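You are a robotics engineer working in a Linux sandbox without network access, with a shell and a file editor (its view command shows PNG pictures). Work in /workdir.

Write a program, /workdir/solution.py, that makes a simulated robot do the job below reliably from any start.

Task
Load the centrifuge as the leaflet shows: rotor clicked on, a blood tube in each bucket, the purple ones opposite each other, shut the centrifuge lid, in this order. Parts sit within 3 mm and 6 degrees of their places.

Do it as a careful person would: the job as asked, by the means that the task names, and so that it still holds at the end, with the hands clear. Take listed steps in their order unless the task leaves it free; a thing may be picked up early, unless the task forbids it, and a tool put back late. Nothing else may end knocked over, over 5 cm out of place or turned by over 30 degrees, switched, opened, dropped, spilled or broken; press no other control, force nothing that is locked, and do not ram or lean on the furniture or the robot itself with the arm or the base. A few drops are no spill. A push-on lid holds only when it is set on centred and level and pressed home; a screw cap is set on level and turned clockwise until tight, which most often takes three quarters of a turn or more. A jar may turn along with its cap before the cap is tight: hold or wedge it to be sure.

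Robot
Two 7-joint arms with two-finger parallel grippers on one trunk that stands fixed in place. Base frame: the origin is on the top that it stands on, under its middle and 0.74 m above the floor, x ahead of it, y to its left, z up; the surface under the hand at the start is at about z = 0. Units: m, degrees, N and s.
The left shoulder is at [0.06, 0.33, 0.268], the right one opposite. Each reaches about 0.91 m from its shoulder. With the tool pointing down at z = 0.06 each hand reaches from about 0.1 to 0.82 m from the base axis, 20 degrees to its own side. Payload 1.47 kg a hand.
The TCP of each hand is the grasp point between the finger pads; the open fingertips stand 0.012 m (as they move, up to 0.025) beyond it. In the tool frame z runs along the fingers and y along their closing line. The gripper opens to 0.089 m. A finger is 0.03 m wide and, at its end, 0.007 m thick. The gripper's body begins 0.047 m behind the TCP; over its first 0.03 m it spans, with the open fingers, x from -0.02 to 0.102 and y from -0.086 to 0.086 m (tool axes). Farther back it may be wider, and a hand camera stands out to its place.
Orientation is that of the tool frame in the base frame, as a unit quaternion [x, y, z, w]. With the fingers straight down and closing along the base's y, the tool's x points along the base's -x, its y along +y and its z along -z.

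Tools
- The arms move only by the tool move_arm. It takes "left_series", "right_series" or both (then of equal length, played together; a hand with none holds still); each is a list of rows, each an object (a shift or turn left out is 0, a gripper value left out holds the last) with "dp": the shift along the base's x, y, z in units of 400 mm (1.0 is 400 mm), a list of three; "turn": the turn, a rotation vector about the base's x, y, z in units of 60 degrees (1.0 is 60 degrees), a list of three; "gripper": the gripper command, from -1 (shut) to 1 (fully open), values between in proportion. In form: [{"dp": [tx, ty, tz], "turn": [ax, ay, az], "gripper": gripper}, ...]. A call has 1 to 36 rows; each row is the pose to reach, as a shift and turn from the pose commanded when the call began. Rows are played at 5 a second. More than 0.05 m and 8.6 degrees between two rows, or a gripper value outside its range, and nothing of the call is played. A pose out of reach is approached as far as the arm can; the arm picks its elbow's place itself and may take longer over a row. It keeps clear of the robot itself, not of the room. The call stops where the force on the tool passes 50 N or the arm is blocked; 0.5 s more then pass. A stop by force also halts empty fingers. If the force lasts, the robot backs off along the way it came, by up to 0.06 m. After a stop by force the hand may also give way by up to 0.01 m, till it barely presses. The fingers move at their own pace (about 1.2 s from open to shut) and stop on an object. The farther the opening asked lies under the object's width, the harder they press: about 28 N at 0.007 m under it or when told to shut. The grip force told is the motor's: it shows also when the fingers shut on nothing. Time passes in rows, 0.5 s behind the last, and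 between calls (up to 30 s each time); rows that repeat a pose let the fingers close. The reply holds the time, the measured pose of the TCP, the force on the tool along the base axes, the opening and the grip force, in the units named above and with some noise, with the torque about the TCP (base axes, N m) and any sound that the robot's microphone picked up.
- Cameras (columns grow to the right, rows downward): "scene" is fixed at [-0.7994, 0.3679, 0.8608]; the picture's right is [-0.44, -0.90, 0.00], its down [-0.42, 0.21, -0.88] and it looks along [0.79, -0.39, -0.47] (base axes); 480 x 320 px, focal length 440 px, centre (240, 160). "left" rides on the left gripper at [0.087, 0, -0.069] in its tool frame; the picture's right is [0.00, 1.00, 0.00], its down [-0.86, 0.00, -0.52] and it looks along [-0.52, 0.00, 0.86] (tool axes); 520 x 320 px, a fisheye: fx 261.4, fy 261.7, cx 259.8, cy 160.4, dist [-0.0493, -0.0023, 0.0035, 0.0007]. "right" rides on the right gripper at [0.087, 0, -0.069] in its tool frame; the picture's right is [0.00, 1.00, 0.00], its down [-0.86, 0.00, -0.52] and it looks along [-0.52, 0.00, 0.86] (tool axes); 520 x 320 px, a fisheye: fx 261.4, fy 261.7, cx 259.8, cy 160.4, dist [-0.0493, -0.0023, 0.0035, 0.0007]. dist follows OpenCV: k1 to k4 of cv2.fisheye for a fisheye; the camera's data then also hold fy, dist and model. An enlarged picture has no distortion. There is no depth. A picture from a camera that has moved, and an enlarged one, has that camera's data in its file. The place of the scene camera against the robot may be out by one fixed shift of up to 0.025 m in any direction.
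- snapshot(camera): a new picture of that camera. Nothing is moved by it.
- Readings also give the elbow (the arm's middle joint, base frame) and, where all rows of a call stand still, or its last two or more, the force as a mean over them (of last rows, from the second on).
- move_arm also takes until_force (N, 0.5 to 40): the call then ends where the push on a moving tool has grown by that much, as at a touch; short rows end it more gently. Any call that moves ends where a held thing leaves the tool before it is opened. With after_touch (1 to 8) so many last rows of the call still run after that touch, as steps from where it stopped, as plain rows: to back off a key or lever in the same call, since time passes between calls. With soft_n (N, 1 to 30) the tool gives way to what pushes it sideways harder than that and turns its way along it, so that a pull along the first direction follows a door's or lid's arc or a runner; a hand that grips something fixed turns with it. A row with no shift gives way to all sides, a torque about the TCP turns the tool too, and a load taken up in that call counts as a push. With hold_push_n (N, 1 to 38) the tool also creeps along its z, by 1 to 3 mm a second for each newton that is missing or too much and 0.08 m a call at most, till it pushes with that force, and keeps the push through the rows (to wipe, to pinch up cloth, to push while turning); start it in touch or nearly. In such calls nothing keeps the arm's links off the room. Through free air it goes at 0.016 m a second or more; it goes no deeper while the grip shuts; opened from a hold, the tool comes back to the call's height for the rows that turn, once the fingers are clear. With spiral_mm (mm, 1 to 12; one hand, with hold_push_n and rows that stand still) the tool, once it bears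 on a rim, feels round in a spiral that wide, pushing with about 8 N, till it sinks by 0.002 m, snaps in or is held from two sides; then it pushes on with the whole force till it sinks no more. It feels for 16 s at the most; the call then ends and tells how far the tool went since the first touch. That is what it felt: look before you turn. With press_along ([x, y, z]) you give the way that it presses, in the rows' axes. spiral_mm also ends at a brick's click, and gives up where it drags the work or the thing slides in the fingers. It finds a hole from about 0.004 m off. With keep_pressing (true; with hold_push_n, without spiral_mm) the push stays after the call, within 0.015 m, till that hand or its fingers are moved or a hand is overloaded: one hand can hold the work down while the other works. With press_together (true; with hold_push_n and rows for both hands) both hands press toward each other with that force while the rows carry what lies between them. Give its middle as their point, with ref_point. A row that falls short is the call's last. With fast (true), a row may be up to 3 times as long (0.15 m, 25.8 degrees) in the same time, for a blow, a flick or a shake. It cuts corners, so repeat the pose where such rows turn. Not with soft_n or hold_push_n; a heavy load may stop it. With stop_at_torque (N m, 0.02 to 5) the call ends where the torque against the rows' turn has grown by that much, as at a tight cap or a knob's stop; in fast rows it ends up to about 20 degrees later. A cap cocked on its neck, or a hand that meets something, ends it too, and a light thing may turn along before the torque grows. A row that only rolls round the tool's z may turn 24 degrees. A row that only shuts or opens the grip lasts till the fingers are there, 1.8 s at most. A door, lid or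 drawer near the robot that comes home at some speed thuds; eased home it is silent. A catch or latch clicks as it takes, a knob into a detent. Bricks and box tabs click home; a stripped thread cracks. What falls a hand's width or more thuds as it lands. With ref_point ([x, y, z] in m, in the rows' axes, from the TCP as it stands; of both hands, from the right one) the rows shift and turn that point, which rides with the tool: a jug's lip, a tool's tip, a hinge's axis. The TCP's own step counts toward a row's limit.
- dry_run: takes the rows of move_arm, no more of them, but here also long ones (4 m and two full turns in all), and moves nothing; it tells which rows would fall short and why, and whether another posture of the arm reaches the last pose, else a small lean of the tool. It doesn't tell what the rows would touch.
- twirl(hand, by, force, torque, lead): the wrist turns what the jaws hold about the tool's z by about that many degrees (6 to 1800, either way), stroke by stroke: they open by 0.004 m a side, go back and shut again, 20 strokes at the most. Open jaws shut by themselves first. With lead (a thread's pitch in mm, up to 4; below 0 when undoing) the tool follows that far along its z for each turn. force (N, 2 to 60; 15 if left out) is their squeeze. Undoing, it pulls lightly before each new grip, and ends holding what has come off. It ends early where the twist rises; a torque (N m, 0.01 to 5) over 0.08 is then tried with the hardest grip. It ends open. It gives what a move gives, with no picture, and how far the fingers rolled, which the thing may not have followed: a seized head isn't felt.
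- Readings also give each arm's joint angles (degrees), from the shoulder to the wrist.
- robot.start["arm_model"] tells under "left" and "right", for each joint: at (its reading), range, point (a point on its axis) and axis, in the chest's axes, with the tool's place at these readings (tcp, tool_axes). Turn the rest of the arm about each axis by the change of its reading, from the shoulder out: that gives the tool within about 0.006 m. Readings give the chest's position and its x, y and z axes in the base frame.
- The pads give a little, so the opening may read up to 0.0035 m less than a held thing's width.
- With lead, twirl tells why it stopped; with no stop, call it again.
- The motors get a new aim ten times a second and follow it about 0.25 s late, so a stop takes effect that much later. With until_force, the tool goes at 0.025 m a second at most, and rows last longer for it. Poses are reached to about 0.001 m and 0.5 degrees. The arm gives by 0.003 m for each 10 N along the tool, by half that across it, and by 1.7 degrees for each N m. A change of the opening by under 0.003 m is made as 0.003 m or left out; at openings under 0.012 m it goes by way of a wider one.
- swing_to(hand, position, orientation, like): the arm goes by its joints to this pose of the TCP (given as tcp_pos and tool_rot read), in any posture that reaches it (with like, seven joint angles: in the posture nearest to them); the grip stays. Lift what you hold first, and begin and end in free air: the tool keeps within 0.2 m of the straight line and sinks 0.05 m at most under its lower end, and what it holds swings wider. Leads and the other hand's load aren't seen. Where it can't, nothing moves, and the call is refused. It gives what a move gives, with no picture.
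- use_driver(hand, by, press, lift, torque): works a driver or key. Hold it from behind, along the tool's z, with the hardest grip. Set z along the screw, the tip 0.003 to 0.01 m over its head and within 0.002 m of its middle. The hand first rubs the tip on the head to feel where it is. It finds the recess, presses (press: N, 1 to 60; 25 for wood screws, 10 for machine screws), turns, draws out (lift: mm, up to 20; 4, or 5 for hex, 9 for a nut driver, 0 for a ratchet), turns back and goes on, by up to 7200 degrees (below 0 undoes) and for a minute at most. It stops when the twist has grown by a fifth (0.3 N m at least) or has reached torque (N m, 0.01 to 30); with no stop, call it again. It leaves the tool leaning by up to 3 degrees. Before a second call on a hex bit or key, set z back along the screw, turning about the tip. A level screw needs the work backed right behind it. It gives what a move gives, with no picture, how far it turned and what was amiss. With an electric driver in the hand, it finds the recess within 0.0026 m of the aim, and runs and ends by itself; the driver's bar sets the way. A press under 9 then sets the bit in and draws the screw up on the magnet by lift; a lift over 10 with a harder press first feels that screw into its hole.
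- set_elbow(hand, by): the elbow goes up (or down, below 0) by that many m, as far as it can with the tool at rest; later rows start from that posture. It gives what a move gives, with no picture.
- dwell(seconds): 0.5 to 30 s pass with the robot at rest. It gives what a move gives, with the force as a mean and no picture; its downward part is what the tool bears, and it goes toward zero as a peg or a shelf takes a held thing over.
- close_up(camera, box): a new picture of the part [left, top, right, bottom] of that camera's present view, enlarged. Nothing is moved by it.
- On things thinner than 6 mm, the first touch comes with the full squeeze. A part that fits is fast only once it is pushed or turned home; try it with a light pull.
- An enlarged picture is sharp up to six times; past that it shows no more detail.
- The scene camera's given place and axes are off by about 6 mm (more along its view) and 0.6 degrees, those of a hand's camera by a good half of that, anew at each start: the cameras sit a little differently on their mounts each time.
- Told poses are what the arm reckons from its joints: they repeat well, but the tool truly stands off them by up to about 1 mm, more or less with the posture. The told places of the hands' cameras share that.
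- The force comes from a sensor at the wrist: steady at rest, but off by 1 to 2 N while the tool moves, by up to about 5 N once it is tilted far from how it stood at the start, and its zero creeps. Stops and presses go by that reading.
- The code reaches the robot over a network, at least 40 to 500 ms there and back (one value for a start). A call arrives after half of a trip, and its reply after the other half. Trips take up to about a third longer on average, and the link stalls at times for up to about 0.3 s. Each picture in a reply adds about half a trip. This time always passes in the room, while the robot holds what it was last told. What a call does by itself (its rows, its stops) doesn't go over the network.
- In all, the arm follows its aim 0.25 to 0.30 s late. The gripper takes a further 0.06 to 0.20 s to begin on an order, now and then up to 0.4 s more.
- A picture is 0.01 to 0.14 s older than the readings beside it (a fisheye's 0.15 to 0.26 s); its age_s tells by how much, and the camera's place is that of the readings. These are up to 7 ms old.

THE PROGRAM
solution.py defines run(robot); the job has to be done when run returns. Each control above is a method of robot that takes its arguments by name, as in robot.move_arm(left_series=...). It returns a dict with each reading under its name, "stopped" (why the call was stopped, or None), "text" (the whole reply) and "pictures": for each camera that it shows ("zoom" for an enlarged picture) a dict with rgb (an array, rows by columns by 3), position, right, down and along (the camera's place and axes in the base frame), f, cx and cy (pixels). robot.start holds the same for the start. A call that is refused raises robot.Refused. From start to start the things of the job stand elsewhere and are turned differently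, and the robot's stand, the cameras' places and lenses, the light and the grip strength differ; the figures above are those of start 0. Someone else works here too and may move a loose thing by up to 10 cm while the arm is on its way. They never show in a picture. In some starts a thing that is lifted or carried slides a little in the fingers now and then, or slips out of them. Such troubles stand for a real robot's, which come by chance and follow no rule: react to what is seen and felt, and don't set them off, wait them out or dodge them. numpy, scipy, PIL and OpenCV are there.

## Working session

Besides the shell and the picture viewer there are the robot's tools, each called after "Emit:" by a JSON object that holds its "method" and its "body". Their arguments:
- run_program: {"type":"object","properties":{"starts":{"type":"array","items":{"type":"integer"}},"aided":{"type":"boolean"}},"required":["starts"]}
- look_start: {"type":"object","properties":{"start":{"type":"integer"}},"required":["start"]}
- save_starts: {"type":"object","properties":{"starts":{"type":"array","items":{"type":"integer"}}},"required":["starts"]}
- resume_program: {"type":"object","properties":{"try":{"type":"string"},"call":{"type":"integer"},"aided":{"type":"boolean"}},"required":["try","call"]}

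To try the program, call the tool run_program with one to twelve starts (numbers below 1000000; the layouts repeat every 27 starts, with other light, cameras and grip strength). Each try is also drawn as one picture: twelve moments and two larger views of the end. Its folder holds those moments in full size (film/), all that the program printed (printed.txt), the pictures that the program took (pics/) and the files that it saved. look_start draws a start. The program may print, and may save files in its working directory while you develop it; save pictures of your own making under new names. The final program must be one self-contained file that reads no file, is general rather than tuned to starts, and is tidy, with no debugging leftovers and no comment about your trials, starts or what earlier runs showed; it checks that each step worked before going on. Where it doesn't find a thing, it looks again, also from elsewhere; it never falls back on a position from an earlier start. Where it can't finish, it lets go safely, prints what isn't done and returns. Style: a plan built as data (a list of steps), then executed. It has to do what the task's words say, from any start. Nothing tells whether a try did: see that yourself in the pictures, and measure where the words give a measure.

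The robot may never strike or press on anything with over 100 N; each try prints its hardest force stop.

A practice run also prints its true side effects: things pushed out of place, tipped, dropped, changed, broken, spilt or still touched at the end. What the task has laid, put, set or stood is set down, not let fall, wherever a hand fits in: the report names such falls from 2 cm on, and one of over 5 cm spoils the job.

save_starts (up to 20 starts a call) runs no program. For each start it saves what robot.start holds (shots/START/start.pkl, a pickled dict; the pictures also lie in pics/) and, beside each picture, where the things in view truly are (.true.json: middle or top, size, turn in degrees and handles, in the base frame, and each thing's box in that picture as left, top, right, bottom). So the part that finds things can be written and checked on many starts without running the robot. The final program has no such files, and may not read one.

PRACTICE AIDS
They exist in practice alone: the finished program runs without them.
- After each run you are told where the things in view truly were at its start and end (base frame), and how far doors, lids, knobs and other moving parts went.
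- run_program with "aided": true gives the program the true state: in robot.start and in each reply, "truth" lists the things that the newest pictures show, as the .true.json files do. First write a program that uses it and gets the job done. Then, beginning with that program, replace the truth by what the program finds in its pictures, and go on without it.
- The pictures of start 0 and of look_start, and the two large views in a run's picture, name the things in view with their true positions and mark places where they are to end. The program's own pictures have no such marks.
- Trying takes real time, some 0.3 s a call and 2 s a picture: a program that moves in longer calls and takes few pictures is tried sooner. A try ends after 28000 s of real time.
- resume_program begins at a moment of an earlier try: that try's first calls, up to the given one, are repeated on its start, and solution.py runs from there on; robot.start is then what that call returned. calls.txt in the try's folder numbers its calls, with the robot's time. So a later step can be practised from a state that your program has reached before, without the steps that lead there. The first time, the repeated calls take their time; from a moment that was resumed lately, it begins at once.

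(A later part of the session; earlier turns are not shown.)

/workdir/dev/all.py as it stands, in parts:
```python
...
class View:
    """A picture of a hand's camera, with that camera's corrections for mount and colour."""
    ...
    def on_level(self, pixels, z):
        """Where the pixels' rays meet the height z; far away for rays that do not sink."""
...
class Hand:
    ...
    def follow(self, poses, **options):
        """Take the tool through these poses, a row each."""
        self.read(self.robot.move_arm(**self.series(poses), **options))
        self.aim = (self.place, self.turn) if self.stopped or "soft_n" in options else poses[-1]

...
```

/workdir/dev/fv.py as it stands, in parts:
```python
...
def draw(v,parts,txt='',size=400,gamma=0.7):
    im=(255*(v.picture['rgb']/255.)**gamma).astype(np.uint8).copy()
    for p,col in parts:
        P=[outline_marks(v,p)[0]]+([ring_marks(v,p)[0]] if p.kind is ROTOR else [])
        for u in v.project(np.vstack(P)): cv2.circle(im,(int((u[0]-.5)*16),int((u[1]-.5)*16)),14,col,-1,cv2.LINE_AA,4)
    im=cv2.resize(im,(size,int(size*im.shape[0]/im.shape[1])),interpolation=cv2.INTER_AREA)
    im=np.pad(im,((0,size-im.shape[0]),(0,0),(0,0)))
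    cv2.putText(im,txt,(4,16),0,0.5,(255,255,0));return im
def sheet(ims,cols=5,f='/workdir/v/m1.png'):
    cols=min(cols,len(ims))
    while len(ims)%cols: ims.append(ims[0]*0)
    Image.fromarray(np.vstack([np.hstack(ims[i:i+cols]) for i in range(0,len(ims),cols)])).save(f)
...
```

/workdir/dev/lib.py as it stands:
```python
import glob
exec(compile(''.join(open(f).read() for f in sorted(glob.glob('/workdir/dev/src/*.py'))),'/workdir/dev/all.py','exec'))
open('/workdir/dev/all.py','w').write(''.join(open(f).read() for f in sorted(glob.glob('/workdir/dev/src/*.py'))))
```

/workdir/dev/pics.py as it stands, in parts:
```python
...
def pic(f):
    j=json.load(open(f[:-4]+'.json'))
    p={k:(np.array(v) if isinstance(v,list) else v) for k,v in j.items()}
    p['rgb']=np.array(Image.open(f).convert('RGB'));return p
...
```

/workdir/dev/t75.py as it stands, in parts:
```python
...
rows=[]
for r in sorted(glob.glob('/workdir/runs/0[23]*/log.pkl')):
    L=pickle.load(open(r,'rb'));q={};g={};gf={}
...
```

```bash
cd /workdir/dev; cat src/3_see.py | sed -n 1,330p
```

```text
# ---------------------------------------------------------------- pictures
STILL = np.zeros(3)
ON_THE_LEVEL = ((X, STILL, 0.01), (Y, STILL, 0.01))
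PITCHES = (0, -5, 5, -10, 10, -16, 16, -24, 24, -34, 34, -45, 45)
GREY = 0.35              # a bucket shows less colour than this


class View:
    """A picture of a hand's camera, with that camera's corrections for mount and colour."""

    def __init__(self, picture, fix=np.zeros(6), white=np.ones(3)):
        self.picture, self.white, self.channels = picture, white, {}
        told_axes = np.column_stack([picture[k] for k in ("right", "down", "along")])
        self.place = picture["position"] + told_axes @ fix[:3]
        self.axes = told_axes @ Rotation.from_rotvec(fix[3:]).as_matrix()
        self.tool_turn = Rotation.from_matrix(told_axes @ CAMERA_AXES.T).as_matrix()
        self.tool_place = picture["position"] - self.tool_turn @ CAMERA_PLACE
        self.focal = np.array([picture["f"], picture.get("fy", picture["f"])])
        self.centre = np.array([picture["cx"], picture["cy"]])
        self.bend = picture["dist"] if picture.get("model") == "fisheye" else None
        self.size = np.array(picture["rgb"].shape[1::-1])

    def stretch(self, angle):
        return 1 + sum(k * angle ** (2 * i + 2) for i, k in enumerate(self.bend))

    def project(self, points):
        local = (points - self.place) @ self.axes
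        if self.bend is None:
            return self.centre + self.focal * local[..., :2] / np.maximum(local[..., 2:], 1e-4)
        off = np.linalg.norm(local[..., :2], axis=-1, keepdims=True) + 1e-12
        angle = np.minimum(np.arctan2(off, local[..., 2:]), 1.6)
        return self.centre + self.focal * local[..., :2] / off * angle * self.stretch(angle)

    def on_level(self, pixels, z):
        """Where the pixels' rays meet the height z; far away for rays that do not sink."""
        flat = (pixels - self.centre) / self.focal
        if self.bend is not None:
            angle = bent = np.linalg.norm(flat, axis=-1, keepdims=True) + 1e-12
            for _ in range(6):
                angle = bent / self.stretch(angle)
            flat = flat / bent * np.tan(np.minimum(angle, 1.5))
        rays = np.concatenate([flat, np.ones_like(flat[..., :1])], -1) @ self.axes.T
        return self.place + rays * (z - self.place[2]) / np.minimum(rays[..., 2:], -1e-3)

    def shows(self, pixels):
        inside = ((pixels > 2) & (pixels < self.size - 2)).all(-1)
        if self.bend is not None:
            inside &= np.linalg.norm((pixels - self.centre) / self.focal, axis=-1) < 0.95
        return inside

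    def pixel_size(self, point):
        """The length that one pixel covers at this point."""
        local = (point - self.place) @ self.axes
        return (local[2] if self.bend is None else np.linalg.norm(local)) / self.focal[0]

    @cached_property
    def colours(self):
        return cv2.GaussianBlur(self.picture["rgb"].astype(np.float32), (0, 0), 0.7) / self.white

    def channel(self, tint):
        """An image that is high where the picture has this tint."""
        if tint not in self.channels:
            r, g, b = np.moveaxis(self.colours, -1, 0)
            make = {"light": lambda: np.log(r + g + b + 30), "dark": lambda: -np.log(r + g + b + 30),
                    "red": lambda: np.clip((r - g - np.maximum(0.6 * (g - b), b - g)) / (0.4 * r + 8), 0, 1),
                    "purple": lambda: np.clip((np.minimum(r, b) - g) / (0.2 * np.minimum(r, b) + 5), 0, 1),
                    "blue": lambda: np.clip((b - np.maximum(1.25 * r, g)) / (0.35 * b + 8), 0, 1),
                    "colour": lambda: np.ptp(self.colours, axis=-1) / (self.colours.max(-1) + 30)}
            self.channels[tint] = make[tint]().astype(np.float32)
        return self.channels[tint]

    def sample(self, tint, pixels):
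        where = [pixels[..., 1] - 0.5, pixels[..., 0] - 0.5]
        return ndimage.map_coordinates(self.channel(tint), where, order=1, mode="nearest")

    def value(self, tint, points):
        return self.sample(tint, self.project(points))

    def find_edges(self, tint, points, normals, reach, either_way=False):
        """Where the tint falls off most along each normal: pixels, and which ones are real edges."""
        pixels = self.project(points)
        steps = np.arange(-reach - 1, reach + 1.01, 0.5)
        values = self.sample(tint, pixels[:, None] + steps[:, None] * normals[:, None])
        if tint in ("dark", "light"):
            sign = 1 if tint == "light" else -1
            linear = np.exp(sign * values)
            values = sign * linear / linear.mean(1, keepdims=True)
        fall = values[:, :-4] - values[:, 4:]
        fall = np.abs(fall) if either_way else fall
        best, rows = fall.argmax(1), np.arange(len(pixels))
        inner = np.clip(best, 1, fall.shape[1] - 2)
        before, peak, after = (fall[rows, inner + k] for k in (-1, 0, 1))
        between = np.clip(0.5 * (before - after) / np.minimum(before - 2 * peak + after, -1e-6), -1, 1)
        found = pixels + (steps[inner + 2] + 0.5 * between)[:, None] * normals
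        return found, (best == inner) & (peak > 0.05) & self.shows(pixels)


def circle_marks(view, centre, radius, axes=np.eye(3), count=48):
    """Points on a circle, and its outward normals in the picture."""
    out = compass(np.arange(count) * 360.0 / count) @ axes.T
    points = centre + radius * out
    pixels = view.project(points)
    along = np.roll(pixels, -1, 0) - np.roll(pixels, 1, 0)
    normals = unit(along[:, ::-1] * [1, -1])
    outward = ((view.project(points + 1e-4 * out) - pixels) * normals).sum(1)
    return points, normals * np.sign(outward)[:, None]


def outline_marks(view, part):
    """Points on the outline of a part as this view sees it, and the outward normals there."""
    ring = compass(np.arange(0, 360, 7.5)) @ part.axes.T
    pieces = []
    for piece in part.kind.outline:
        points = np.vstack([part.at(depth) + radius * ring for depth, radius in piece])
        pixels = view.project(points)
        order = cv2.convexHull(pixels.astype(np.float32), returnPoints=False)[:, 0]
        points, pixels = points[order], pixels[order]
        sides = np.roll(pixels, -1, 0) - pixels
        normals = unit(sides[:, ::-1] * [1, -1])
        normals *= np.sign(((pixels - pixels.mean(0)) * normals).sum(1))[:, None]
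        pieces.append((points, pixels, normals, np.linalg.norm(sides, axis=1)))
    spacing = max(1.5, 0.001 / view.pixel_size(part.top))
    marks, outward = [], []
    for piece in pieces:
        points, _, normals, lengths = piece
        ends = np.cumsum(lengths)
        run = np.arange(0, ends[-1], spacing)
        side = np.searchsorted(ends, run, "right")
        share = ((ends[side] - run) / lengths[side])[:, None]
        spots = share * points[side] + (1 - share) * np.roll(points, -1, 0)[side]
        free = np.ones(len(spots), bool)
        for _, corners, walls, _ in (other for other in pieces if other is not piece):
            beyond = view.project(spots) @ walls.T - (corners * walls).sum(1)
            free &= beyond.max(1) > spacing
        marks.append(spots[free])
        outward.append(normals[side][free])
    return np.vstack(marks), np.vstack(outward)


def ring_marks(view, rotor):
    """The far half of each ring's outer edge, and the near half of the edge of its hole."""
    marks, outward = [], []
    for centre in ring_centres(rotor):
        for radius, sink, far in ((RING_OUTER, 0.0, True), (RING_INNER, 0.002, False)):
            middle = centre - sink * rotor.axes[:, 2]
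            points, normals = circle_marks(view, middle, radius, rotor.axes, 24)
            facing = unit(points - middle) @ unit(middle - view.place)
            keep = facing > -0.08 if far else facing < 0.08
            marks.append(points[keep])
            outward.append(normals[keep])
    return np.vstack(marks), np.vstack(outward)


def mouth_marks(view, bucket):
    return circle_marks(view, bucket.top, MOUTH_RADIUS, bucket.axes)


def collar_marks(view, bucket):
    """The far half of the edge of a bucket's top."""
    points, normals = circle_marks(view, bucket.top, BUCKET.width / 2, bucket.axes)
    keep = unit(points - bucket.top) @ unit(bucket.top - view.place) > -0.05
    return points[keep], normals[keep]


def glass_marks(view, tube):
    """The two long edges of a tube's glass."""
    axis = np.linspace(tube.at(0.022), tube.at(0.075), 24)
    out = np.vstack([side * unit(np.cross(axis - view.place, tube.axes[:, 2])) for side in (-1, 1)])
    points = np.tile(axis, (2, 1)) + tube.kind.girth / 2 * out
    return points, unit(view.project(points + 1e-3 * out) - view.project(points))


def edges_of(kind):
    """What marks the edges of a part, each with the tint that falls off there."""
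    more = {ROTOR: [(ring_marks, "light")], BUCKET: [(mouth_marks, "dark")]}
    return [(outline_marks, kind.tint)] + more.get(kind, [])


def behind_fingers(view, gap, points):
    """Which points the fingers hide or border on in this view."""
    hidden = np.zeros(len(points), bool)
    for side in (-1, 1):
        corners = np.array([(x, side * (gap / 2 + y), z) for x in (-0.016, 0.016)
                            for y in (-0.0012, 0.012) for z in (-0.035, fingertip(gap) + 0.001)])
        hull = cv2.convexHull(view.project(view.tool_place + corners @ view.tool_turn.T).astype(np.float32))
        hidden |= [cv2.pointPolygonTest(hull, tuple(map(float, p)), False) > 0 for p in view.project(points)]
    return hidden


def fit_part(view, part, freedoms, gap, edges, reaches=(0.004, 0.002, 0.0012, 0.0008)):
    """Move a part until its edges lie on the picture's. Gives the part and the share that fits.

    Each freedom is (shift, turn, spread): a way the part may move, about its top, and how far.
    """
    shifts = np.array([f[0] * f[2] for f in freedoms])
    turns = np.array([f[1] * f[2] for f in freedoms])
    scale = view.pixel_size(part.top)

    def moved(amounts):
        turn = Rotation.from_rotvec(np.radians(amounts @ turns)).as_matrix()
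        return replace(part, top=part.top + amounts @ shifts, axes=turn @ part.axes)

    amounts, share = np.zeros(len(freedoms)), 0.0
    for reach in reaches:
        now, batches, wanted = moved(amounts), [], 0
        for marks, tint in edges:
            points, normals = marks(view, now)
            pixels, real = view.find_edges(tint, points, normals, max(2.0, reach / scale), tint == "light")
            seen = ~behind_fingers(view, gap, points)
            wanted += seen.sum()
            batches.append([a[real & seen] for a in ((points - now.top) @ now.axes, normals, pixels)])
        local, normals, pixels = (np.vstack(b) for b in zip(*batches))
        if len(local) < 12:
            return part, 0.0
        noise = max(0.0002, 0.3 * scale, reach / 6)

        def misses(trial):
            there = moved(trial)
            off = ((view.project(there.top + local @ there.axes.T) - pixels) * normals).sum(1)
            return np.r_[off * scale / noise, 2 * trial]

        result = least_squares(misses, amounts, loss="cauchy", max_nfev=15)
        amounts = result.x
        share = (np.abs(result.fun[:len(local)]) * noise < max(0.0005, scale)).sum() / wanted
    return moved(amounts), float(share)


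def best_fit(fits):
    return max(fits, key=lambda fit: fit[1], default=(None, 0.0))


def has_tint(view, part):
    """Whether the picture shows the part's own colour where the part is thought to be."""
    points = np.linspace(part.top, part.at(part.kind.tinted_length), 7)
    if part.kind is BUCKET:
        return np.median(view.value("colour", points)) < GREY
    return np.median(view.value(part.kind.tint, points)) > 0.4


def fit_bucket(view, bucket, reach, gap):
    """The fit of an upright bucket within reach of this one, found by its black mouth."""
    steps = np.arange(-reach, reach + 1e-6, 0.0015)
    tops, ring = bucket.top + np.array(list(product(steps, steps, [0.0]))), compass(np.arange(0, 360, 20.0))
    core, funnel, face, beyond = (view.value("light", tops[:, None] + radius * ring)
                                  for radius in (0.003, 0.007, 0.0113, 0.016))
    rises = np.minimum(face - core, 0.6) + np.minimum(face - funnel, 0.4) + np.clip(beyond - face, -0.2, 0.2)
    scores = rises.mean(1) - 2 * face.std(1)
    if scores.max() < 0.4:
        return bucket, 0.0
    darkest = np.where(scores >= 0.4, scores - 0.6 * face.mean(1), -np.inf).argmax()
    edges = [(collar_marks, "dark"), (mouth_marks, "dark")]
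    return fit_part(view, replace(bucket, top=tops[darkest]), ON_THE_LEVEL, gap, edges, (0.002, 0.0012, 0.0008))


def settle_height(view, bucket, gap):
    """The bucket on the bench or in its rack, whichever fits the picture better."""
    tries = [replace(bucket, top=view.on_level(view.project(bucket.top), z)) for z in (BUCKET.rest_z, RACKED_Z)]
    return max(tries, key=lambda b: fit_part(view, b, ON_THE_LEVEL, gap, edges_of(BUCKET), (0.0012, 0.0008))[1])


def fit_upright(view, part, reach, gap):
    """The fit of an upright part of this kind and height within reach of this one."""
    kind = part.kind
    if kind is BUCKET:
        return fit_bucket(view, part, reach, gap)
    guesses = [p.top for p in spot_standing(view, kind, part.top[2]) if apart(p.top, part.top) < reach]
    away = unit(level(part.top - view.place, 0.0))
    starts = [part.top] + [top + back * away for top in guesses[:2] for back in (0, -0.005, -0.01, 0.005)]
    seen, share = best_fit(fit_part(view, replace(part, top=top), ON_THE_LEVEL, gap, edges_of(kind)[:1])
                           for top in starts)
    if kind is ROTOR and share > 0.3:
        seen, share = fit_part(view, turn_rotor(view, seen), [*ON_THE_LEVEL, (STILL, UP, 10)], gap, edges_of(kind))
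    return seen, share * (apart(seen.top, part.top) < reach and has_tint(view, seen))


def fit_lying(view, part, gap):
    """The fit of a lying part near this one. A bucket is tried with its foot at either end."""
    kind, middle = part.kind, part.kind.tinted_length / 2
    headings = heading(-part.axes[:, 2]) + np.array([0] if kind in TUBES else [0, 180])
    starts = [lying(kind, middle + shift * kind.width, part.at(middle), toward)
              for toward in headings for shift in (0, -0.27, 0.27)]
    edges = [(outline_marks, kind.tint)] + [(glass_marks, "light")] * (kind in TUBES)
    return best_fit(fit_part(view, start, [*ON_THE_LEVEL, (STILL, UP, 15)], gap, edges) for start in starts)


def fit_leaning(view, bucket, gap):
    """The fit of a bucket that leans on something, with its mouth near this one's."""
    freedoms = [(shift, STILL, 0.01) for shift in np.eye(3)] + [(STILL, axis, 15) for axis in (X, Y)]
    leans = [bucket.axes] + [about(axis, tilt) for axis in compass(np.arange(0.0, 360.0, 45)) for tilt in (18, 38)]
    fits = [fit_part(view, replace(bucket, axes=axes), freedoms, gap, edges_of(BUCKET)) for axes in leans]
    return best_fit(fit for fit in fits if fit[0].upright and fit[0].at(BUCKET.length)[2] > -0.008)


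def fit_fallen(view, guess, reach, gap, supports):
    """The fit of a part that shows within reach of the guess, however it lies or stands.

    supports(place) gives the heights on which something may rest at a place.
    """
    kind, middle = guess.kind, guess.kind.tinted_length / 2
    sight = unit(guess.at(middle) - view.place)
    fits = [fit_leaning(view, guess, gap)] if kind is BUCKET and guess.upright else []

    def likely(parts):
        return [p for p in parts if np.linalg.norm(np.cross(p.at(middle) - view.place, sight)) < reach]

    def borne(parts, support):
        return [p for p in parts if support in supports(p.at(kind.length / 2))][:3]

    for support in (0.0, BUCKET_RACK_Z, TUBE_RACK_Z):
        fits += [fit_lying(view, part, gap) for part in borne(likely(spot_lying(view, kind, support)), support)]
        standing = likely(spot_standing(view, kind, kind.rest_z + support)) if kind is BUCKET or not support else []
        standing = [part for part, share in (fit_upright(view, p, 0.015, gap) for p in standing[:3]) if share > 0.3]
        fits += [fit_part(view, part, ON_THE_LEVEL, gap, edges_of(kind), (0.0012, 0.0008))
                 for part in borne(standing, support)]
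        fits += [fit_leaning(view, part, gap) for part in standing[:1] if kind is BUCKET]
    return best_fit(fit for fit in fits if fit[1] and has_tint(view, fit[0]))


def fit_held(view, held, gap, wary):
    """The fit of a part in the fingers. It may have slid; that it has tipped takes more proof unless wary."""
    kind, across = held.kind, view.tool_turn[:, 1]
    pads = held.at(kind.grip_depth - PAD_BACK)

    def fit(slide, pitch=None):
        turn = about(across, pitch or 0.0)
        start = held.carried(pads - turn @ (pads + slide * held.axes[:, 2]), turn)
        freedoms = [(across, STILL, 0.0004), (start.axes[:, 2], STILL, 0.005)]
        if pitch is not None:
            freedoms += [(STILL, across, 4), (STILL, np.cross(across, start.axes[:, 2]), 3)]
        return fit_part(view, start, freedoms, gap, edges_of(kind))
```

```bash
cd /workdir/dev; cat src/3_see.py | sed -n 331,581p
```

```text
    straight = best_fit(fit(slide) for slide in (0.0, 0.005, -0.005, 0.01))
    if kind in TUBES or (straight[1] > 0.75 and not wary):
        return straight
    tipped = best_fit(fit(slide, pitch) for slide in (0.0, 0.006) for pitch in PITCHES)
    return tipped if tipped[1] > straight[1] + (0.0 if wary else 0.14) else straight


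def turn_rotor(view, rotor):
    """The rotor turned about its axis to where its rings show best."""
    def sharpness(trial):
        points, normals = ring_marks(view, trial)
        pixels, step = view.project(points), normals * max(1.5, 0.001 / view.pixel_size(rotor.top))
        jump = np.abs(view.sample("light", pixels + step) - view.sample("light", pixels - step))
        return np.minimum(jump, 0.3)[view.shows(pixels)].sum()

    return max((replace(rotor, axes=rotor.axes @ about(UP, a)) for a in np.arange(-30, 30, 1.5)),
               key=sharpness)


def contrast(view, tint, inner, outer):
    """How far the tint at the inner points stands above that at the outer ones, place by place."""
    pixels = view.project(np.stack(inner + outer, 1))
    values = view.sample(tint, pixels)
    inside, outside = np.sort(values[:, :len(inner)], 1), np.sort(values[:, len(inner):], 1)
    above = 0.5 * (inside[:, 0] + inside.mean(1) - outside[:, -2] - outside.mean(1))
    return np.where((inside[:, 1] - outside[:, -2] > 0.4 * above) & view.shows(pixels).all(1), above, 0)


def blur_margin(view, points):
    return np.maximum(0.004, 2.5 * np.linalg.norm(points - view.place, axis=1) / view.focal[0])[:, None]


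def standing_scores(view, kind, tops):
    """How much a part of this kind standing with its top at each place stands out."""
    radius, depth = kind.width / 2, kind.tinted_length
    away = unit((tops - view.place) * [1, 1, 0])
    across, clear = np.cross(UP, away), radius + blur_margin(view, tops)
    inner = [tops - share * depth * UP for share in (0.0, 0.25, 0.5, 0.8)]
    inner += [tops + 0.6 * radius * d for d in (away, across, -across)]
    outer = [tops + clear * (np.cos(a) * away + np.sin(a) * across) for a in np.radians([-90, -45, 0, 45, 90])]
    low = tops - 0.7 * depth * UP
    outer += [low + (clear + 0.002) * across, low - (clear + 0.002) * across]
    if kind in (BUCKET, ROTOR):
        outer.append(tops - depth * UP - (clear + 0.004) * away)
    return contrast(view, kind.tint, inner, outer)


def lying_scores(view, kind, middles, toward):
    """How much a part lying this way stands out, with the middle of its tinted length at each place."""
    radius, half = kind.width / 2, kind.tinted_length / 2
    along, rays, clear = compass(toward), unit(middles - view.place), blur_margin(view, middles)
    across = unit(np.cross(rays, along))
    end = half + clear + radius * np.tan(np.arcsin(np.abs(rays @ along)))[:, None]
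    inner, outer = ([middles + s * half * along + side * aside * across for s in (-0.7, 0, 0.7) for side in (-1, 1)]
                    for aside in (0.5 * radius, radius + clear))
    scores = contrast(view, kind.tint, inner, outer + [middles - end * along, middles + end * along])
    if kind is BUCKET:
        return scores
    glass = middles + np.linspace(0.014, 0.068, 12)[:, None, None] * along
    inside = np.array([view.value("light", glass + aside * across) for aside in (-0.004, 0, 0.004)])
    left, right = (view.value("light", glass + side * (0.0065 + clear) * across) for side in (-1, 1))
    unlike = np.maximum(inside - np.maximum(left, right), np.minimum(left, right) - inside)
    return np.tanh(2 * scores) * (0.3 + np.tanh(5 * np.maximum(unlike, 0)).mean((0, 1)))


def tinted_places(view, kind, z, spacing):
    """Places at this height that the picture shows in the tint of this kind."""
    image = view.channel(kind.tint)
    tinted = (image > np.median(image) + 0.25) & (view.channel("colour") < GREY) if kind is BUCKET else image > 0.2
    pixels = np.argwhere(tinted)[:, ::-1] + 0.5
    places = view.on_level(pixels[view.shows(pixels)], z)
    places = places[np.linalg.norm(places - view.place, axis=1) < 0.8]
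    return places[np.unique(np.round(places[:, :2] / spacing), axis=0, return_index=True)[1]]


def peaks(places, scores, spacing):
    """The numbers of the places that score well and better than those around them, best first."""
    found, scores = [], scores.copy()
    while len(found) < 20 and len(scores) and scores.max() > 0.3:
        found.append(scores.argmax())
        scores[np.linalg.norm(places - places[found[-1]], axis=1) < spacing] = 0
    return found


def spot_standing(view, kind, top_z):
    """The parts of this kind that seem to stand with their tops at this height, best first."""
    tops = tinted_places(view, kind, top_z, 0.0015)
    scores, doubts = standing_scores(view, kind, tops), 0.006 + 0.02 * np.linalg.norm(tops - view.place, axis=1)
    return [Part(kind, tops[i], np.eye(3), scores[i], doubts[i]) for i in peaks(tops, scores, 1.1 * kind.width)]


def spot_lying(view, kind, support):
    """The parts of this kind that seem to lie on a support of this height, best first."""
    middles = tinted_places(view, kind, support + (kind.width + kind.girth) / 4, kind.width / 7)
    headings = np.arange(0.0, 180.0, 10) if kind is BUCKET else np.arange(0.0, 360.0, 5)
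    scores = np.array([lying_scores(view, kind, middles, toward) for toward in headings])
    return [lying(kind, kind.tinted_length / 2, middles[i], headings[scores[:, i].argmax()], scores[:, i].max())
            for i in peaks(middles, scores.max(0), 0.5 * kind.width)]


def spot_holes(view):
    """The places of what looks like a hole in the top of the white rack."""
    pixels = np.array(list(product(*(np.arange(1.0, side, 2) for side in view.size))))
    places = view.on_level(pixels[view.shows(pixels)], BUCKET_RACK_Z)
    places, ring = places[np.linalg.norm(places - view.place, axis=1) < 0.5], compass(np.arange(0, 360, 45.0))
    scores = contrast(view, "dark", [places + 0.008 * d for d in ring], [places + 0.0145 * d for d in ring])
    holes = places[peaks(places, 2 * scores, 0.02)]
    light, colour = (np.median(view.value(tint, holes[:, None] + 0.017 * ring), 1) for tint in ("light", "colour"))
    return holes[(colour < GREY) & (light > light.max(initial=0) - 0.25)]


def like_a_hole(view, bucket, bench_light):
    """From 0 to 1: how much a seeming bucket is ringed by white, as a hole in a rack is."""
    middle = view.on_level(view.project(bucket.at(0.02)), BUCKET_RACK_Z)
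    ring = view.value("light", middle + 0.021 * compass(np.arange(0, 360, 30.0)))
    return float(np.clip((np.percentile(ring, 25) - bench_light) / 0.25, 0, 1))


def is_dark(view, bucket):
    """Whether the top of a seeming bucket is darker than most of the picture."""
    face = view.value("light", bucket.top + 0.0113 * compass(np.arange(0, 360, 20.0)))
    return np.median(face) < np.median(view.channel("light")) - 0.15


def spot_bowl(view):
    """The likeliest place of the bowl in a picture (white around a dark hollow), and its score."""
    cell, pad = 0.004, 32
    xs, ys = (view.place[i] + np.arange(-0.8, 0.8, cell) for i in (0, 1))
    grid = np.stack([*np.meshgrid(xs, ys, indexing="ij"), np.full((len(xs), len(ys)), RIM_Z)], -1)
    pixels = view.project(grid)
    light = np.where(view.shows(pixels), view.sample("light", pixels), np.nan)

    def shifted(offset):
        i, j = np.round(offset[:2] / cell).astype(int) + pad
        return light[i:i + len(xs) - 2 * pad, j:j + len(ys) - 2 * pad]

    rim = np.mean([np.nan_to_num(np.clip(shifted(0.114 * d) - shifted(0.097 * d), -0.4, 0.4))
                   for d in compass(np.arange(0, 360, 10.0))], 0)
    middles = grid[pad:-pad, pad:-pad]
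    white = np.mean([np.nan_to_num(shifted(0.115 * d)) for d in compass(np.arange(0, 360, 45.0))], 0)
    cone = np.clip(white - view.value("light", middles - 0.055 * UP), 0, 1)
    scores = rim / 0.4 * (0.5 + 0.5 * cone)
    best = np.unravel_index(scores.argmax(), scores.shape)
    return level(middles[best], 0.0), float(scores[best])


def housing_marks():
    """Points on the straight edges of the housing's top and their outward directions."""
    run = np.linspace(-0.08, 0.08, 17)
    marks = [((s * HOUSING_SIDE, t - 0.01, RIM_Z), (s, 0, 0)) for s in (-1, 1) for t in run]
    marks += [((t, HOUSING_FRONT, RIM_Z), (0, -1, 0)) for t in run]
    return np.array([m[0] for m in marks]), np.array([m[1] for m in marks], float)


def spot_heading(views, spindle):
    """The turn of the centrifuge: white at its front and corners, dark at the hinge, a blue tab."""
    points, outward = housing_marks()
    hinge = np.array([(x, HINGE[1], HINGE[2]) for x in (-0.03, 0, 0.03)])
    tab = HINGE + about(X, -LID_OPEN) @ [0, -TAB_REACH, 0]

    def score(degrees):
        turn, total = about(UP, degrees), 0.0
        for view in views:
            inside, outside = (spindle + (points + d * outward) @ turn.T for d in (-0.007, 0.007))
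            drop = np.clip(view.value("light", inside) - view.value("light", outside), -0.3, 0.3)
            total += (drop * view.shows(view.project(inside))).mean()
            at_hinge, at_front = (view.value("light", spindle + (hinge * [1, s, 1]) @ turn.T) for s in (1, -1))
            total += 0.3 * np.clip(at_front - at_hinge, -0.6, 0.6).mean()
            total += 0.2 * min(0.5, view.value("blue", (spindle + turn @ tab)[None])[0])
        return total

    return max(np.arange(-180.0, 180.0, 2.0), key=score)


def housing_white(views, spindle):
    """The colour that a camera gives the white top of the housing, at unit brightness."""
    rim = spindle + RIM_Z * UP + 0.113 * compass(np.arange(0, 360, 5.0))
    colours = []
    for view in views:
        pixels = view.project(rim)
        u, v = pixels[view.shows(pixels)].astype(int).T
        colours.append(view.colours[v, u])
    colours = np.vstack(colours)
    white = np.median(colours[colours.sum(1) >= np.median(colours.sum(1))], 0)
    return white / white.mean()


def spot_lid(view, bench):
    """The lid's angle by where its blue tab shows, or None."""
    side = bench.turn[:, 0]

    def score(angle):
        def blue(reaches, asides):
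            points = np.array([bench.tab(angle, r) + a * side for r in reaches for a in asides])
            return (view.value("blue", points) * view.shows(view.project(points))).mean()
        return blue((0.234, 0.243, 0.252), (-0.02, 0, 0.02)) - 0.5 * blue((0.22, 0.266), (-0.015, 0.015))

    best = max(np.arange(-3.0, LID_OPEN + 5, 0.5), key=score)
    return float(best) if score(best) > 0.15 else None


def fit_centrifuge(pictures, spindle, degrees):
    """Fit a camera's mount and the centrifuge's place to pictures of the empty bowl.

    Gives the mount's correction, the spindle, the centrifuge's turn and the share that fits.
    """
    sides, outward = housing_marks()
    spreads = np.r_[np.full(3, 0.004), np.full(3, np.radians(0.5)), 0.05, 0.05, 20.0]
    origin = np.r_[np.zeros(6), spindle[:2], degrees]
    painted = [View(p) for p in pictures]
    amounts, share = np.zeros(9), 0.0

    def state(trial):
        values = origin + trial * spreads
        return [View(p, values[:6]) for p in pictures], np.r_[values[6:8], 0.0], about(UP, values[8])

    for reach in (0.014, 0.008, 0.004, 0.002, 0.0012, 0.0012):
        views, centre, turn = state(amounts)
        batches, wanted = [], 0
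        for view, source in zip(views, painted):
            view.channels = source.channels
            groups = [circle_marks(view, centre + RIM_Z * UP, RIM_RADIUS, count=96)]
            for (z, radius), sign in zip(CONE, (1, -1)):
                points, normals = circle_marks(view, centre + z * UP, radius, count=64)
                keep = sign * unit((points - centre) * [1, 1, 0]) @ unit((centre - view.place) * [1, 1, 0]) > 0.45
                groups.append((points[keep], normals[keep]))
            points = centre + sides @ turn.T
            normals = unit(view.project(points + 1e-3 * outward @ turn.T) - view.project(points))
            keep = ((points - view.place) * (outward @ turn.T)).sum(1) > 0.01
            groups.append((points[keep], -normals[keep]))
            points, normals = (np.vstack(g) for g in zip(*groups))
            scale = view.pixel_size(centre + RIM_Z * UP)
            pixels, real = view.find_edges("dark", points, normals, max(2.0, reach / scale))
            wanted += view.shows(view.project(points)).sum()
            batches.append((((points - centre) @ turn)[real], normals[real], pixels[real], scale))
        noise = max(0.00025, reach / 6)

        def misses(trial):
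            views, centre, turn = state(trial)
            offs = [((view.project(centre + local @ turn.T) - pixels) * normals).sum(1) * scale / noise
                    for view, (local, normals, pixels, scale) in zip(views, batches)]
            return np.concatenate(offs + [2 * trial])

        result = least_squares(misses, amounts, loss="cauchy", max_nfev=15)
        amounts = result.x
        share = (np.abs(result.fun[:-9]) * noise < 0.0007).sum() / max(wanted, 1)
    values = origin + amounts * spreads
    return values[:6], np.r_[values[6:8], 0.0], float(values[8]), float(share)
```

```bash
cd /workdir/dev; cat t73.py; cat pics.py; cat t78.py; wc -l ../runs/039_start297019/calls.txt; head -5 ../runs/039_start297019/calls.txt
```

```text
from fv import *
run=sys.argv[1]
L,V=views(run)
ims=[]
for n in map(int,sys.argv[2:]):
    n=max(k for k in V if k<=n and V[k].size[0]==520)
    v=V[n];im=cv2.resize(v.picture['rgb'],None,fx=1.5,fy=1.5,interpolation=cv2.INTER_CUBIC)
    cv2.putText(im,f'{n} {np.round(v.place,3)}',(4,16),0,0.5,(255,255,0));ims.append(im)
sheet(ims,2)
import json,glob,numpy as np,os
from PIL import Image
def pic(f):
    j=json.load(open(f[:-4]+'.json'))
    p={k:(np.array(v) if isinstance(v,list) else v) for k,v in j.items()}
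    p['rgb']=np.array(Image.open(f).convert('RGB'));return p
def run_pics(run):
    """call number -> picture"""
    from lg import load
    d,L=load(run);files=sorted(f for f in glob.glob(d+'/pics/*.png') if not os.path.basename(f).startswith('000'))
    out={};k=0
    for e in L:
        if e[0]=='call' and e[2] in('close_up','snapshot'):
            meta=list(e[5].values())[0]
            while k<len(files):
                j=json.load(open(files[k][:-4]+'.json'));k+=1
                pos=j.get('position') or j.get('camera',{}).get('position')
                if np.allclose(pos,meta['position'],atol=2e-4) and abs(j['f']-meta['f'])<0.5:
                    out[e[1]]=dict(meta,rgb=np.array(Image.open(files[k-1]).convert('RGB')),side=e[3]['camera']);break
    return out
from t68 import *
def at(mid,h): return lying(BUCKET,0.032,np.r_[mid,0.012],h)
C=[(7,(0.322,0.010),-39),(7,(0.322,0.010),141),(19,(0.22,-0.274),-46),(19,(0.22,-0.274),134)]
for s,m,h in C[int(sys.argv[1])::2]:
    p=at(m,h);job,P=setup(s,p.kind);racks(job);t0=time.time();B=job.bench
    print(s,h,len(B.racks),np.round(distance_to(B.close_by(None,-1),p.spine[[0,3,-1]]),3),recover(job,p),f'{time.time()-t0:.0f}s',flush=True)
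999 ../runs/039_start297019/calls.txt
1 2.9 s swing_to
2 5.5 s swing_to
3 5.8 s close_up
4 8.8 s swing_to
5 9.2 s close_up
```

```bash
cd /workdir/dev; ls ../runs/039_start297019/pics | grep png | tr '\n' ' ' | cut -c1-6000; echo; cat ../runs/039_start297019/pics/$(ls ../runs/039_start297019/pics | grep json | sed -n 50p); awk '{print $4}' ../runs/039_start297019/calls.txt | sed 's/move_arm/m/;s/swing_to/s/;s/close_up/Z/;s/snapshot/W/' | tr -d '\n' | fold -w 100; cat fv.py; cat t68.py
```

```text
000_left.png 000_right.png 000_scene.png 004_zoom.png 006_zoom.png 009_zoom.png 011_zoom.png 020_zoom.png 023_zoom.png 025_zoom.png 028_zoom.png 030_left.png 040_right.png 041_zoom.png 051_zoom.png 065_zoom.png 074_left.png 075_zoom.png 086_zoom.png 094_zoom.png 1001_right.png 1004_left.png 1005_zoom.png 1007_left.png 1008_zoom.png 1012_left.png 1018_right.png 1019_zoom.png 1020_zoom.png 1025_right.png 1026_zoom.png 1032_right.png 1033_zoom.png 1037_right.png 103_right.png 1040_right.png 1048_left.png 1049_zoom.png 104_zoom.png 1052_left.png 1060_right.png 1062_right.png 1067_left.png 1068_zoom.png 113_zoom.png 125_zoom.png 134_left.png 135_zoom.png 150_zoom.png 157_right.png 158_zoom.png 167_zoom.png 177_zoom.png 186_left.png 187_zoom.png 197_zoom.png 202_left.png 203_zoom.png 212_zoom.png 220_zoom.png 226_left.png 227_zoom.png 237_zoom.png 245_zoom.png 248_left.png 249_zoom.png 255_left.png 256_zoom.png 258_left.png 259_zoom.png 264_left.png 265_zoom.png 272_left.png 273_zoom.png 280_right.png 282_right.png 288_right.png 291_right.png 292_zoom.png 294_right.png 295_zoom.png 298_right.png 300_left.png 304_right.png 305_zoom.png 308_right.png 316_left.png 317_zoom.png 318_zoom.png 321_left.png 322_zoom.png 329_right.png 330_zoom.png 333_right.png 339_left.png 340_zoom.png 348_left.png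 349_zoom.png 351_left.png 353_left.png 360_right.png 366_left.png 367_zoom.png 378_left.png 379_zoom.png 387_left.png 388_zoom.png 392_left.png 393_zoom.png 395_left.png 396_zoom.png 397_zoom.png 400_left.png 401_zoom.png 409_right.png 411_right.png 412_zoom.png 416_left.png 417_zoom.png 424_left.png 425_zoom.png 434_left.png 440_right.png 441_zoom.png 444_right.png 445_zoom.png 447_zoom.png 455_left.png 456_zoom.png 459_left.png 460_zoom.png 465_left.png 466_zoom.png 473_right.png 474_zoom.png 476_right.png 478_right.png 479_zoom.png 482_right.png 483_zoom.png 486_right.png 487_zoom.png 491_left.png 493_left.png 501_left.png 502_zoom.png 503_zoom.png 505_right.png 511_right.png 512_zoom.png 513_zoom.png 516_left.png 517_zoom.png 518_zoom.png 526_left.png 527_zoom.png 530_right.png 538_right.png 540_right.png 546_right.png 547_zoom.png 548_zoom.png 552_left.png 556_left.png 557_zoom.png 558_zoom.png 560_left.png 564_left.png 565_zoom.png 566_zoom.png 567_zoom.png 570_left.png 571_zoom.png 575_left.png 576_zoom.png 583_right.png 584_zoom.png 591_left.png 592_zoom.png 593_zoom.png 598_left.png 599_zoom.png 600_zoom.png 605_left.png 606_zoom.png 607_zoom.png 609_left.png 611_left.png 616_right.png 622_left.png 623_zoom.png 627_left.png 629_left.png 630_zoom.png 632_left.png 633_zoom.png 634_zoom.png 639_left.png 640_zoom.png 641_zoom.png 642_zoom.png 649_right.png 650_zoom.png 652_right.png 655_right.png 656_zoom.png 663_right.png 664_zoom.png 668_left.png 669_zoom.png 671_zoom.png 673_right.png 674_zoom.png 679_right.png 680_zoom.png 681_zoom.png 682_zoom.png 686_right.png 688_right.png 689_zoom.png 692_left.png 693_zoom.png 697_left.png 698_zoom.png 699_zoom.png 700_zoom.png 704_left.png 705_zoom.png 713_left.png 714_zoom.png 720_right.png 723_right.png 724_zoom.png 726_right.png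 728_right.png 729_zoom.png 731_right.png 739_left.png 740_zoom.png 746_right.png 747_zoom.png 749_right.png 750_zoom.png 752_right.png 760_left.png 761_zoom.png 771_left.png 772_zoom.png 781_right.png 782_zoom.png 783_zoom.png 784_zoom.png 786_right.png 789_right.png 791_right.png 794_right.png 795_zoom.png 799_right.png 801_right.png 803_right.png 804_zoom.png 807_right.png 808_zoom.png 811_right.png 812_zoom.png 814_right.png 816_right.png 819_right.png 820_zoom.png 824_right.png 826_right.png 831_left.png 832_zoom.png 836_right.png 842_right.png 843_zoom.png 844_zoom.png 847_left.png 849_left.png 850_zoom.png 851_zoom.png 854_left.png 855_zoom.png 856_zoom.png 858_left.png 860_right.png 861_zoom.png 865_right.png 866_zoom.png 867_zoom.png 871_right.png 877_right.png 880_right.png 885_right.png 886_zoom.png 887_zoom.png 890_right.png 891_zoom.png 894_right.png 895_zoom.png 897_right.png 898_zoom.png 899_zoom.png 904_right.png 905_zoom.png 906_zoom.png 909_right.png 912_right.png 913_zoom.png 916_right.png 917_zoom.png 923_right.png 924_zoom.png 927_right.png 928_zoom.png 930_right.png 931_zoom.png 932_zoom.png 933_zoom.png 935_right.png 940_right.png 941_zoom.png 947_left.png 949_left.png 950_zoom.png 955_right.png 956_zoom.png 962_left.png 963_zoom.png 970_right.png 971_zoom.png 977_left.png 979_left.png 980_zoom.png 981_zoom.png 984_left.png 985_zoom.png 993_right.png 994_zoom.png 995_zoom.png 997_right.png 

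{"position": [0.0107, -0.1922, 0.2161], "right": [-0.9652, 0.2617, -0.0028], "down": [0.2395, 0.8874, 0.394], "along": [0.1056, 0.3797, -0.919], "f": 261.4, "cx": 259.8, "cy": 160.4, "fy": 261.7, "dist": [-0.0493, -0.0023, 0.0035, 0.0007], "model": "fisheye", "age_s": 0.225}ssZsZsZsZssssssZsZsZsZsWmsssssWZdry_runmmmmssZmmmmmmmmmmZmsssssWZdry_runmmmmssZmmmmmmZmsssssWZdry_ru
nmmmmssZmmmmmmmmmZmsssssWZdry_runmmmmmmsssssZmssssWZdry_runmmmmssZmmmmmmmmZmssssssWZdry_runmmmmmmsZm
ssWZdry_runmmmmssZmmmmmmZmssssWZdry_runmmmmsssZmmmmmmZssWZmsssWZsWZmsssWZdry_runmmmmWZssssssWsWssssW
msWZsWZsWsWmssWZssWmsssssWZZssWZsssssWZssWmssssWZdry_runmmmmmWZsWsWsssssWmssssWZdry_runmmmmmmmmWZmss
sssWZmssWZsWZZmsWZssssssWsWZsssWZmsssssWZsssssssWsssssWZssWZZmssssssWZssWZmsssWZsssssWZsWsWZmsWZssWZ
sssWsWmsssssWZZsWsssssWZZssWZZmsssssWZssWsssssssWsWmsssWZZsssWsssWZZsWmssWZZZssWZssWZssssssWZmsssssW
ZZmsssWZZmssWZZsWsWssssWmssssWZsssWsWZsWZZmssWZZZssssssWZsWssWZssssssWZsssWZZsWZssssWZZZsssWsWZssWZm
ssWZZZssWZsssssssWZsssssWmsWZsWsWZsWmsssssWZsssssWZsWZsWmssssssWZdry_runmmmmmmmWZmsssssssWZZZsWssWsW
msWZssWsWsWZmsWZssWZsWsWmsWZsssWsWsssWZsssWsssssWZZssWsWZZmsWZZsWsWZmssWZZssWsssssWssWmsssWZZssWZssW
ZsWZZmsssWZZsWssWZssWZmssssWZssWZsWZZZsWmsssWZssssWsWZssssWZmssssWZssssssWZsssssWsWZZmsWZssssssWZZsW
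sssWssWZsWZsssWsssssWZZmsssWZssssWZsssWssWmssssssWZssWsssssssWsWmsssWZm"""overlay logged fits on their pictures: fv.py RUN call call ..."""
import sys
from lib import *
from pics import *
from lg import load
KINDS={k.name:k for k in STOCK}
def part(d): return Part(KINDS[d['kind']],d['top'],d['axes'],d['score'])
def views(run):
    d,L=load(run);P=run_pics(run);cal={};out={};last=None
    for e in L:
        if e[0]=='call' and e[1] in P: last=P[e[1]]['side']
        if e[0]=='fit_centrifuge': cal[last]=dict(fix=e[2][0])
        if e[0]=='fit_part': cal[last]['white']=e[2]['white']
    for n,p in P.items():
        c=cal.get(p['side'],{});out[n]=View(p,c.get('fix',np.zeros(6)),c.get('white',np.ones(3)))
    return L,out
def draw(v,parts,txt='',size=400,gamma=0.7):
    im=(255*(v.picture['rgb']/255.)**gamma).astype(np.uint8).copy()
    for p,col in parts:
        P=[outline_marks(v,p)[0]]+([ring_marks(v,p)[0]] if p.kind is ROTOR else [])
        for u in v.project(np.vstack(P)): cv2.circle(im,(int((u[0]-.5)*16),int((u[1]-.5)*16)),14,col,-1,cv2.LINE_AA,4)
    im=cv2.resize(im,(size,int(size*im.shape[0]/im.shape[1])),interpolation=cv2.INTER_AREA)
    im=np.pad(im,((0,size-im.shape[0]),(0,0),(0,0)))
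    cv2.putText(im,txt,(4,16),0,0.5,(255,255,0));return im
def sheet(ims,cols=5,f='/workdir/v/m1.png'):
    cols=min(cols,len(ims))
    while len(ims)%cols: ims.append(ims[0]*0)
    Image.fromarray(np.vstack([np.hstack(ims[i:i+cols]) for i in range(0,len(ims),cols)])).save(f)
if __name__=='__main__':
    L,V=views(sys.argv[1]);ims=[]
    for n in map(int,sys.argv[2:]):
        n=max(k for k in V if k<=n)
        F=[e[2] for e in L if e[0]=='fit_part' and e[1]==n]
        ims.append(draw(V[n],[(part(f['seen']),(0,255,0)) for f in F],f"{n} "+' '.join(f"{f['share']:.2f}" for f in F)))
    sheet(ims)
"""planning of recoveries with racks"""
from t49 import *
def racks(job):
    B=job.bench;c=B.spindle+B.turn@[-0.245,-0.090,0];B.note_racks(c+RACK_HOLES@B.turn.T)
def recover(job,part):
    B=job.bench;B.waiting.append(part);out=[];k=part.kind
    try:
        for _ in range(5):
            w=job.choose(k,5);h=w.hand;h.gap=w.grips.gap(k);job.approach(h,w.postures);B.waiting=[p for p in B.waiting if not p.same_as(w.goal)]
            tag='U' if w.grips is USUAL else 'A' if w.grips is AWKWARD else 'R' if w.grips is RAISING else 'S' if w.grips is SHIFTING else 'P'
            out.append(f"{h.side[0]}{tag}{lean_of(w.turns[0])}/{np.degrees(np.arcsin(w.turns[0][2,1])):.0f}:{w.cost:.0f}")
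            if tag=='P':
                d=w.places[-2]-w.places[2];d=unit(d)*(np.linalg.norm(d)-0.03);out.append(f'>{heading(d):.0f},{np.linalg.norm(d):.2f}');put(h,w.postures[-1])
                B.waiting.append(replace(w.goal,top=w.goal.top+d));continue
            h.gap=k.width;h.load=gripped(w.goal,w.places[2],w.turns[2]);put(h,w.postures[-1])
            v=job.plan_seating(h,h.load,5);done=bool(v);v=v or job.plan_standing(h,h.load) or job.plan_laying(h,h.load)
            out.append(('seat' if done else 'stand' if v.goal.upright else 'lay')+str(lean_of(v.turns[0])))
            job.approach(h,v.postures);h.load=None;put(h,v.postures[0])
            if done: break
            B.waiting.append(v.goal)
    except Trouble as e: out.append('!!'+str(e))
    return ' '.join(out)
def lie(k,head,mid): return lying(k,k.length/2,np.r_[mid,(k.width+k.girth)/4],heading(np.subtract(mid,head)))
def lean(top,t,h): return Part(BUCKET,np.array(top),about(compass(h+90.),t),1.0)
CASES=[(0,lambda:lie(BUCKET,(0.089,-0.117),(0.066,-0.139))),(0,lambda:lie(RED,(0.226,-0.116),(0.207,-0.152))),(5,lambda:lie(BUCKET,(0.308,0.0175),(0.298,-0.014))),
 (8,lambda:lie(BUCKET,(0.164,-0.184),(0.142,-0.161))),(10,lambda:lie(RED,(0.105,-0.108),(0.093,-0.147))),(14,lambda:lie(BUCKET,(0.173,-0.212),(0.158,-0.186))),
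 (12,lambda:lean((0.146,0.087,0.059),28,-118)),(21,lambda:lean((0.227,0.429,0.087),39,-91)),(19,lambda:lie(RED,(0.293,-0.091),(0.316,-0.058))),(19,lambda:lie(RED,(0.339,-0.025),(0.316,-0.058)))]
if __name__=='__main__':
  if sys.argv[1]=='c':
    for s,f in CASES[int(sys.argv[2])::2]:
        p=f();job,P=setup(s,p.kind);racks(job);t0=time.time();B=job.bench
        print(s,p.kind.name[:3],len(B.racks),np.round(distance_to(B.close_by(None,-1),p.spine[[0,3,-1]]),3),recover(job,p),f'{time.time()-t0:.0f}s',flush=True)
  else:
    rng=np.random.default_rng(int(sys.argv[1]))
    for s in range(int(sys.argv[1])%2,27,2):
        for kind in (BUCKET,RED):
            job,P=setup(s,kind);racks(job);B=job.bench
            while 1:
                src=rng.choice([p for p in P if p.kind is kind]);m=src.top+rng.uniform()*(B.spindle-src.top)+rng.normal(0,0.05,3)
                part=lying(kind,kind.length/2,level(m,(kind.width+kind.girth)/4),rng.uniform(0,360))
                if kind.width/2-0.001<distance_to(B.close_by(None,-1)+B.housing(),part.spine).min()<0.025: break
            t0=time.time();print(s,kind.name[:3],(m[:2]*1000).round(),np.round(distance_to(B.close_by(None,-1),part.spine[[0,3,-1]])*1000),recover(job,part),f'{time.time()-t0:.0f}s',flush=True)
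```

```bash
cd /workdir/dev; cat > t80.py <<'E'
import sys,glob,os
from fv import *
from pics import pic
D='/workdir/runs/'+sys.argv[1]+'/pics/'
F={int(os.path.basename(f).split('_')[0]):f for f in glob.glob(D+'*.png') if 'scene' not in f}
lo,hi=int(sys.argv[2]),int(sys.argv[3]);ims=[]
for n in sorted(F):
    if lo<=n<=hi and 'zoom' in F[n]:
        p=pic(F[n]);v=View(p);im=draw(v,[],'',240)
        c=v.on_level(np.array([im.shape[1]*0+v.size[0]/2,v.size[1]/2]),0.015)
        cv2.putText(im,f'{n} {c[0]:.3f},{c[1]:.3f}',(4,16),0,0.5,(255,255,0));ims.append(im)
sheet(ims,7)
E
python3 t80.py 039_start297019 245 520; cat lib.py
```

```text
import glob
exec(compile(''.join(open(f).read() for f in sorted(glob.glob('/workdir/dev/src/*.py'))),'/workdir/dev/all.py','exec'))
open('/workdir/dev/all.py','w').write(''.join(open(f).read() for f in sorted(glob.glob('/workdir/dev/src/*.py'))))
```

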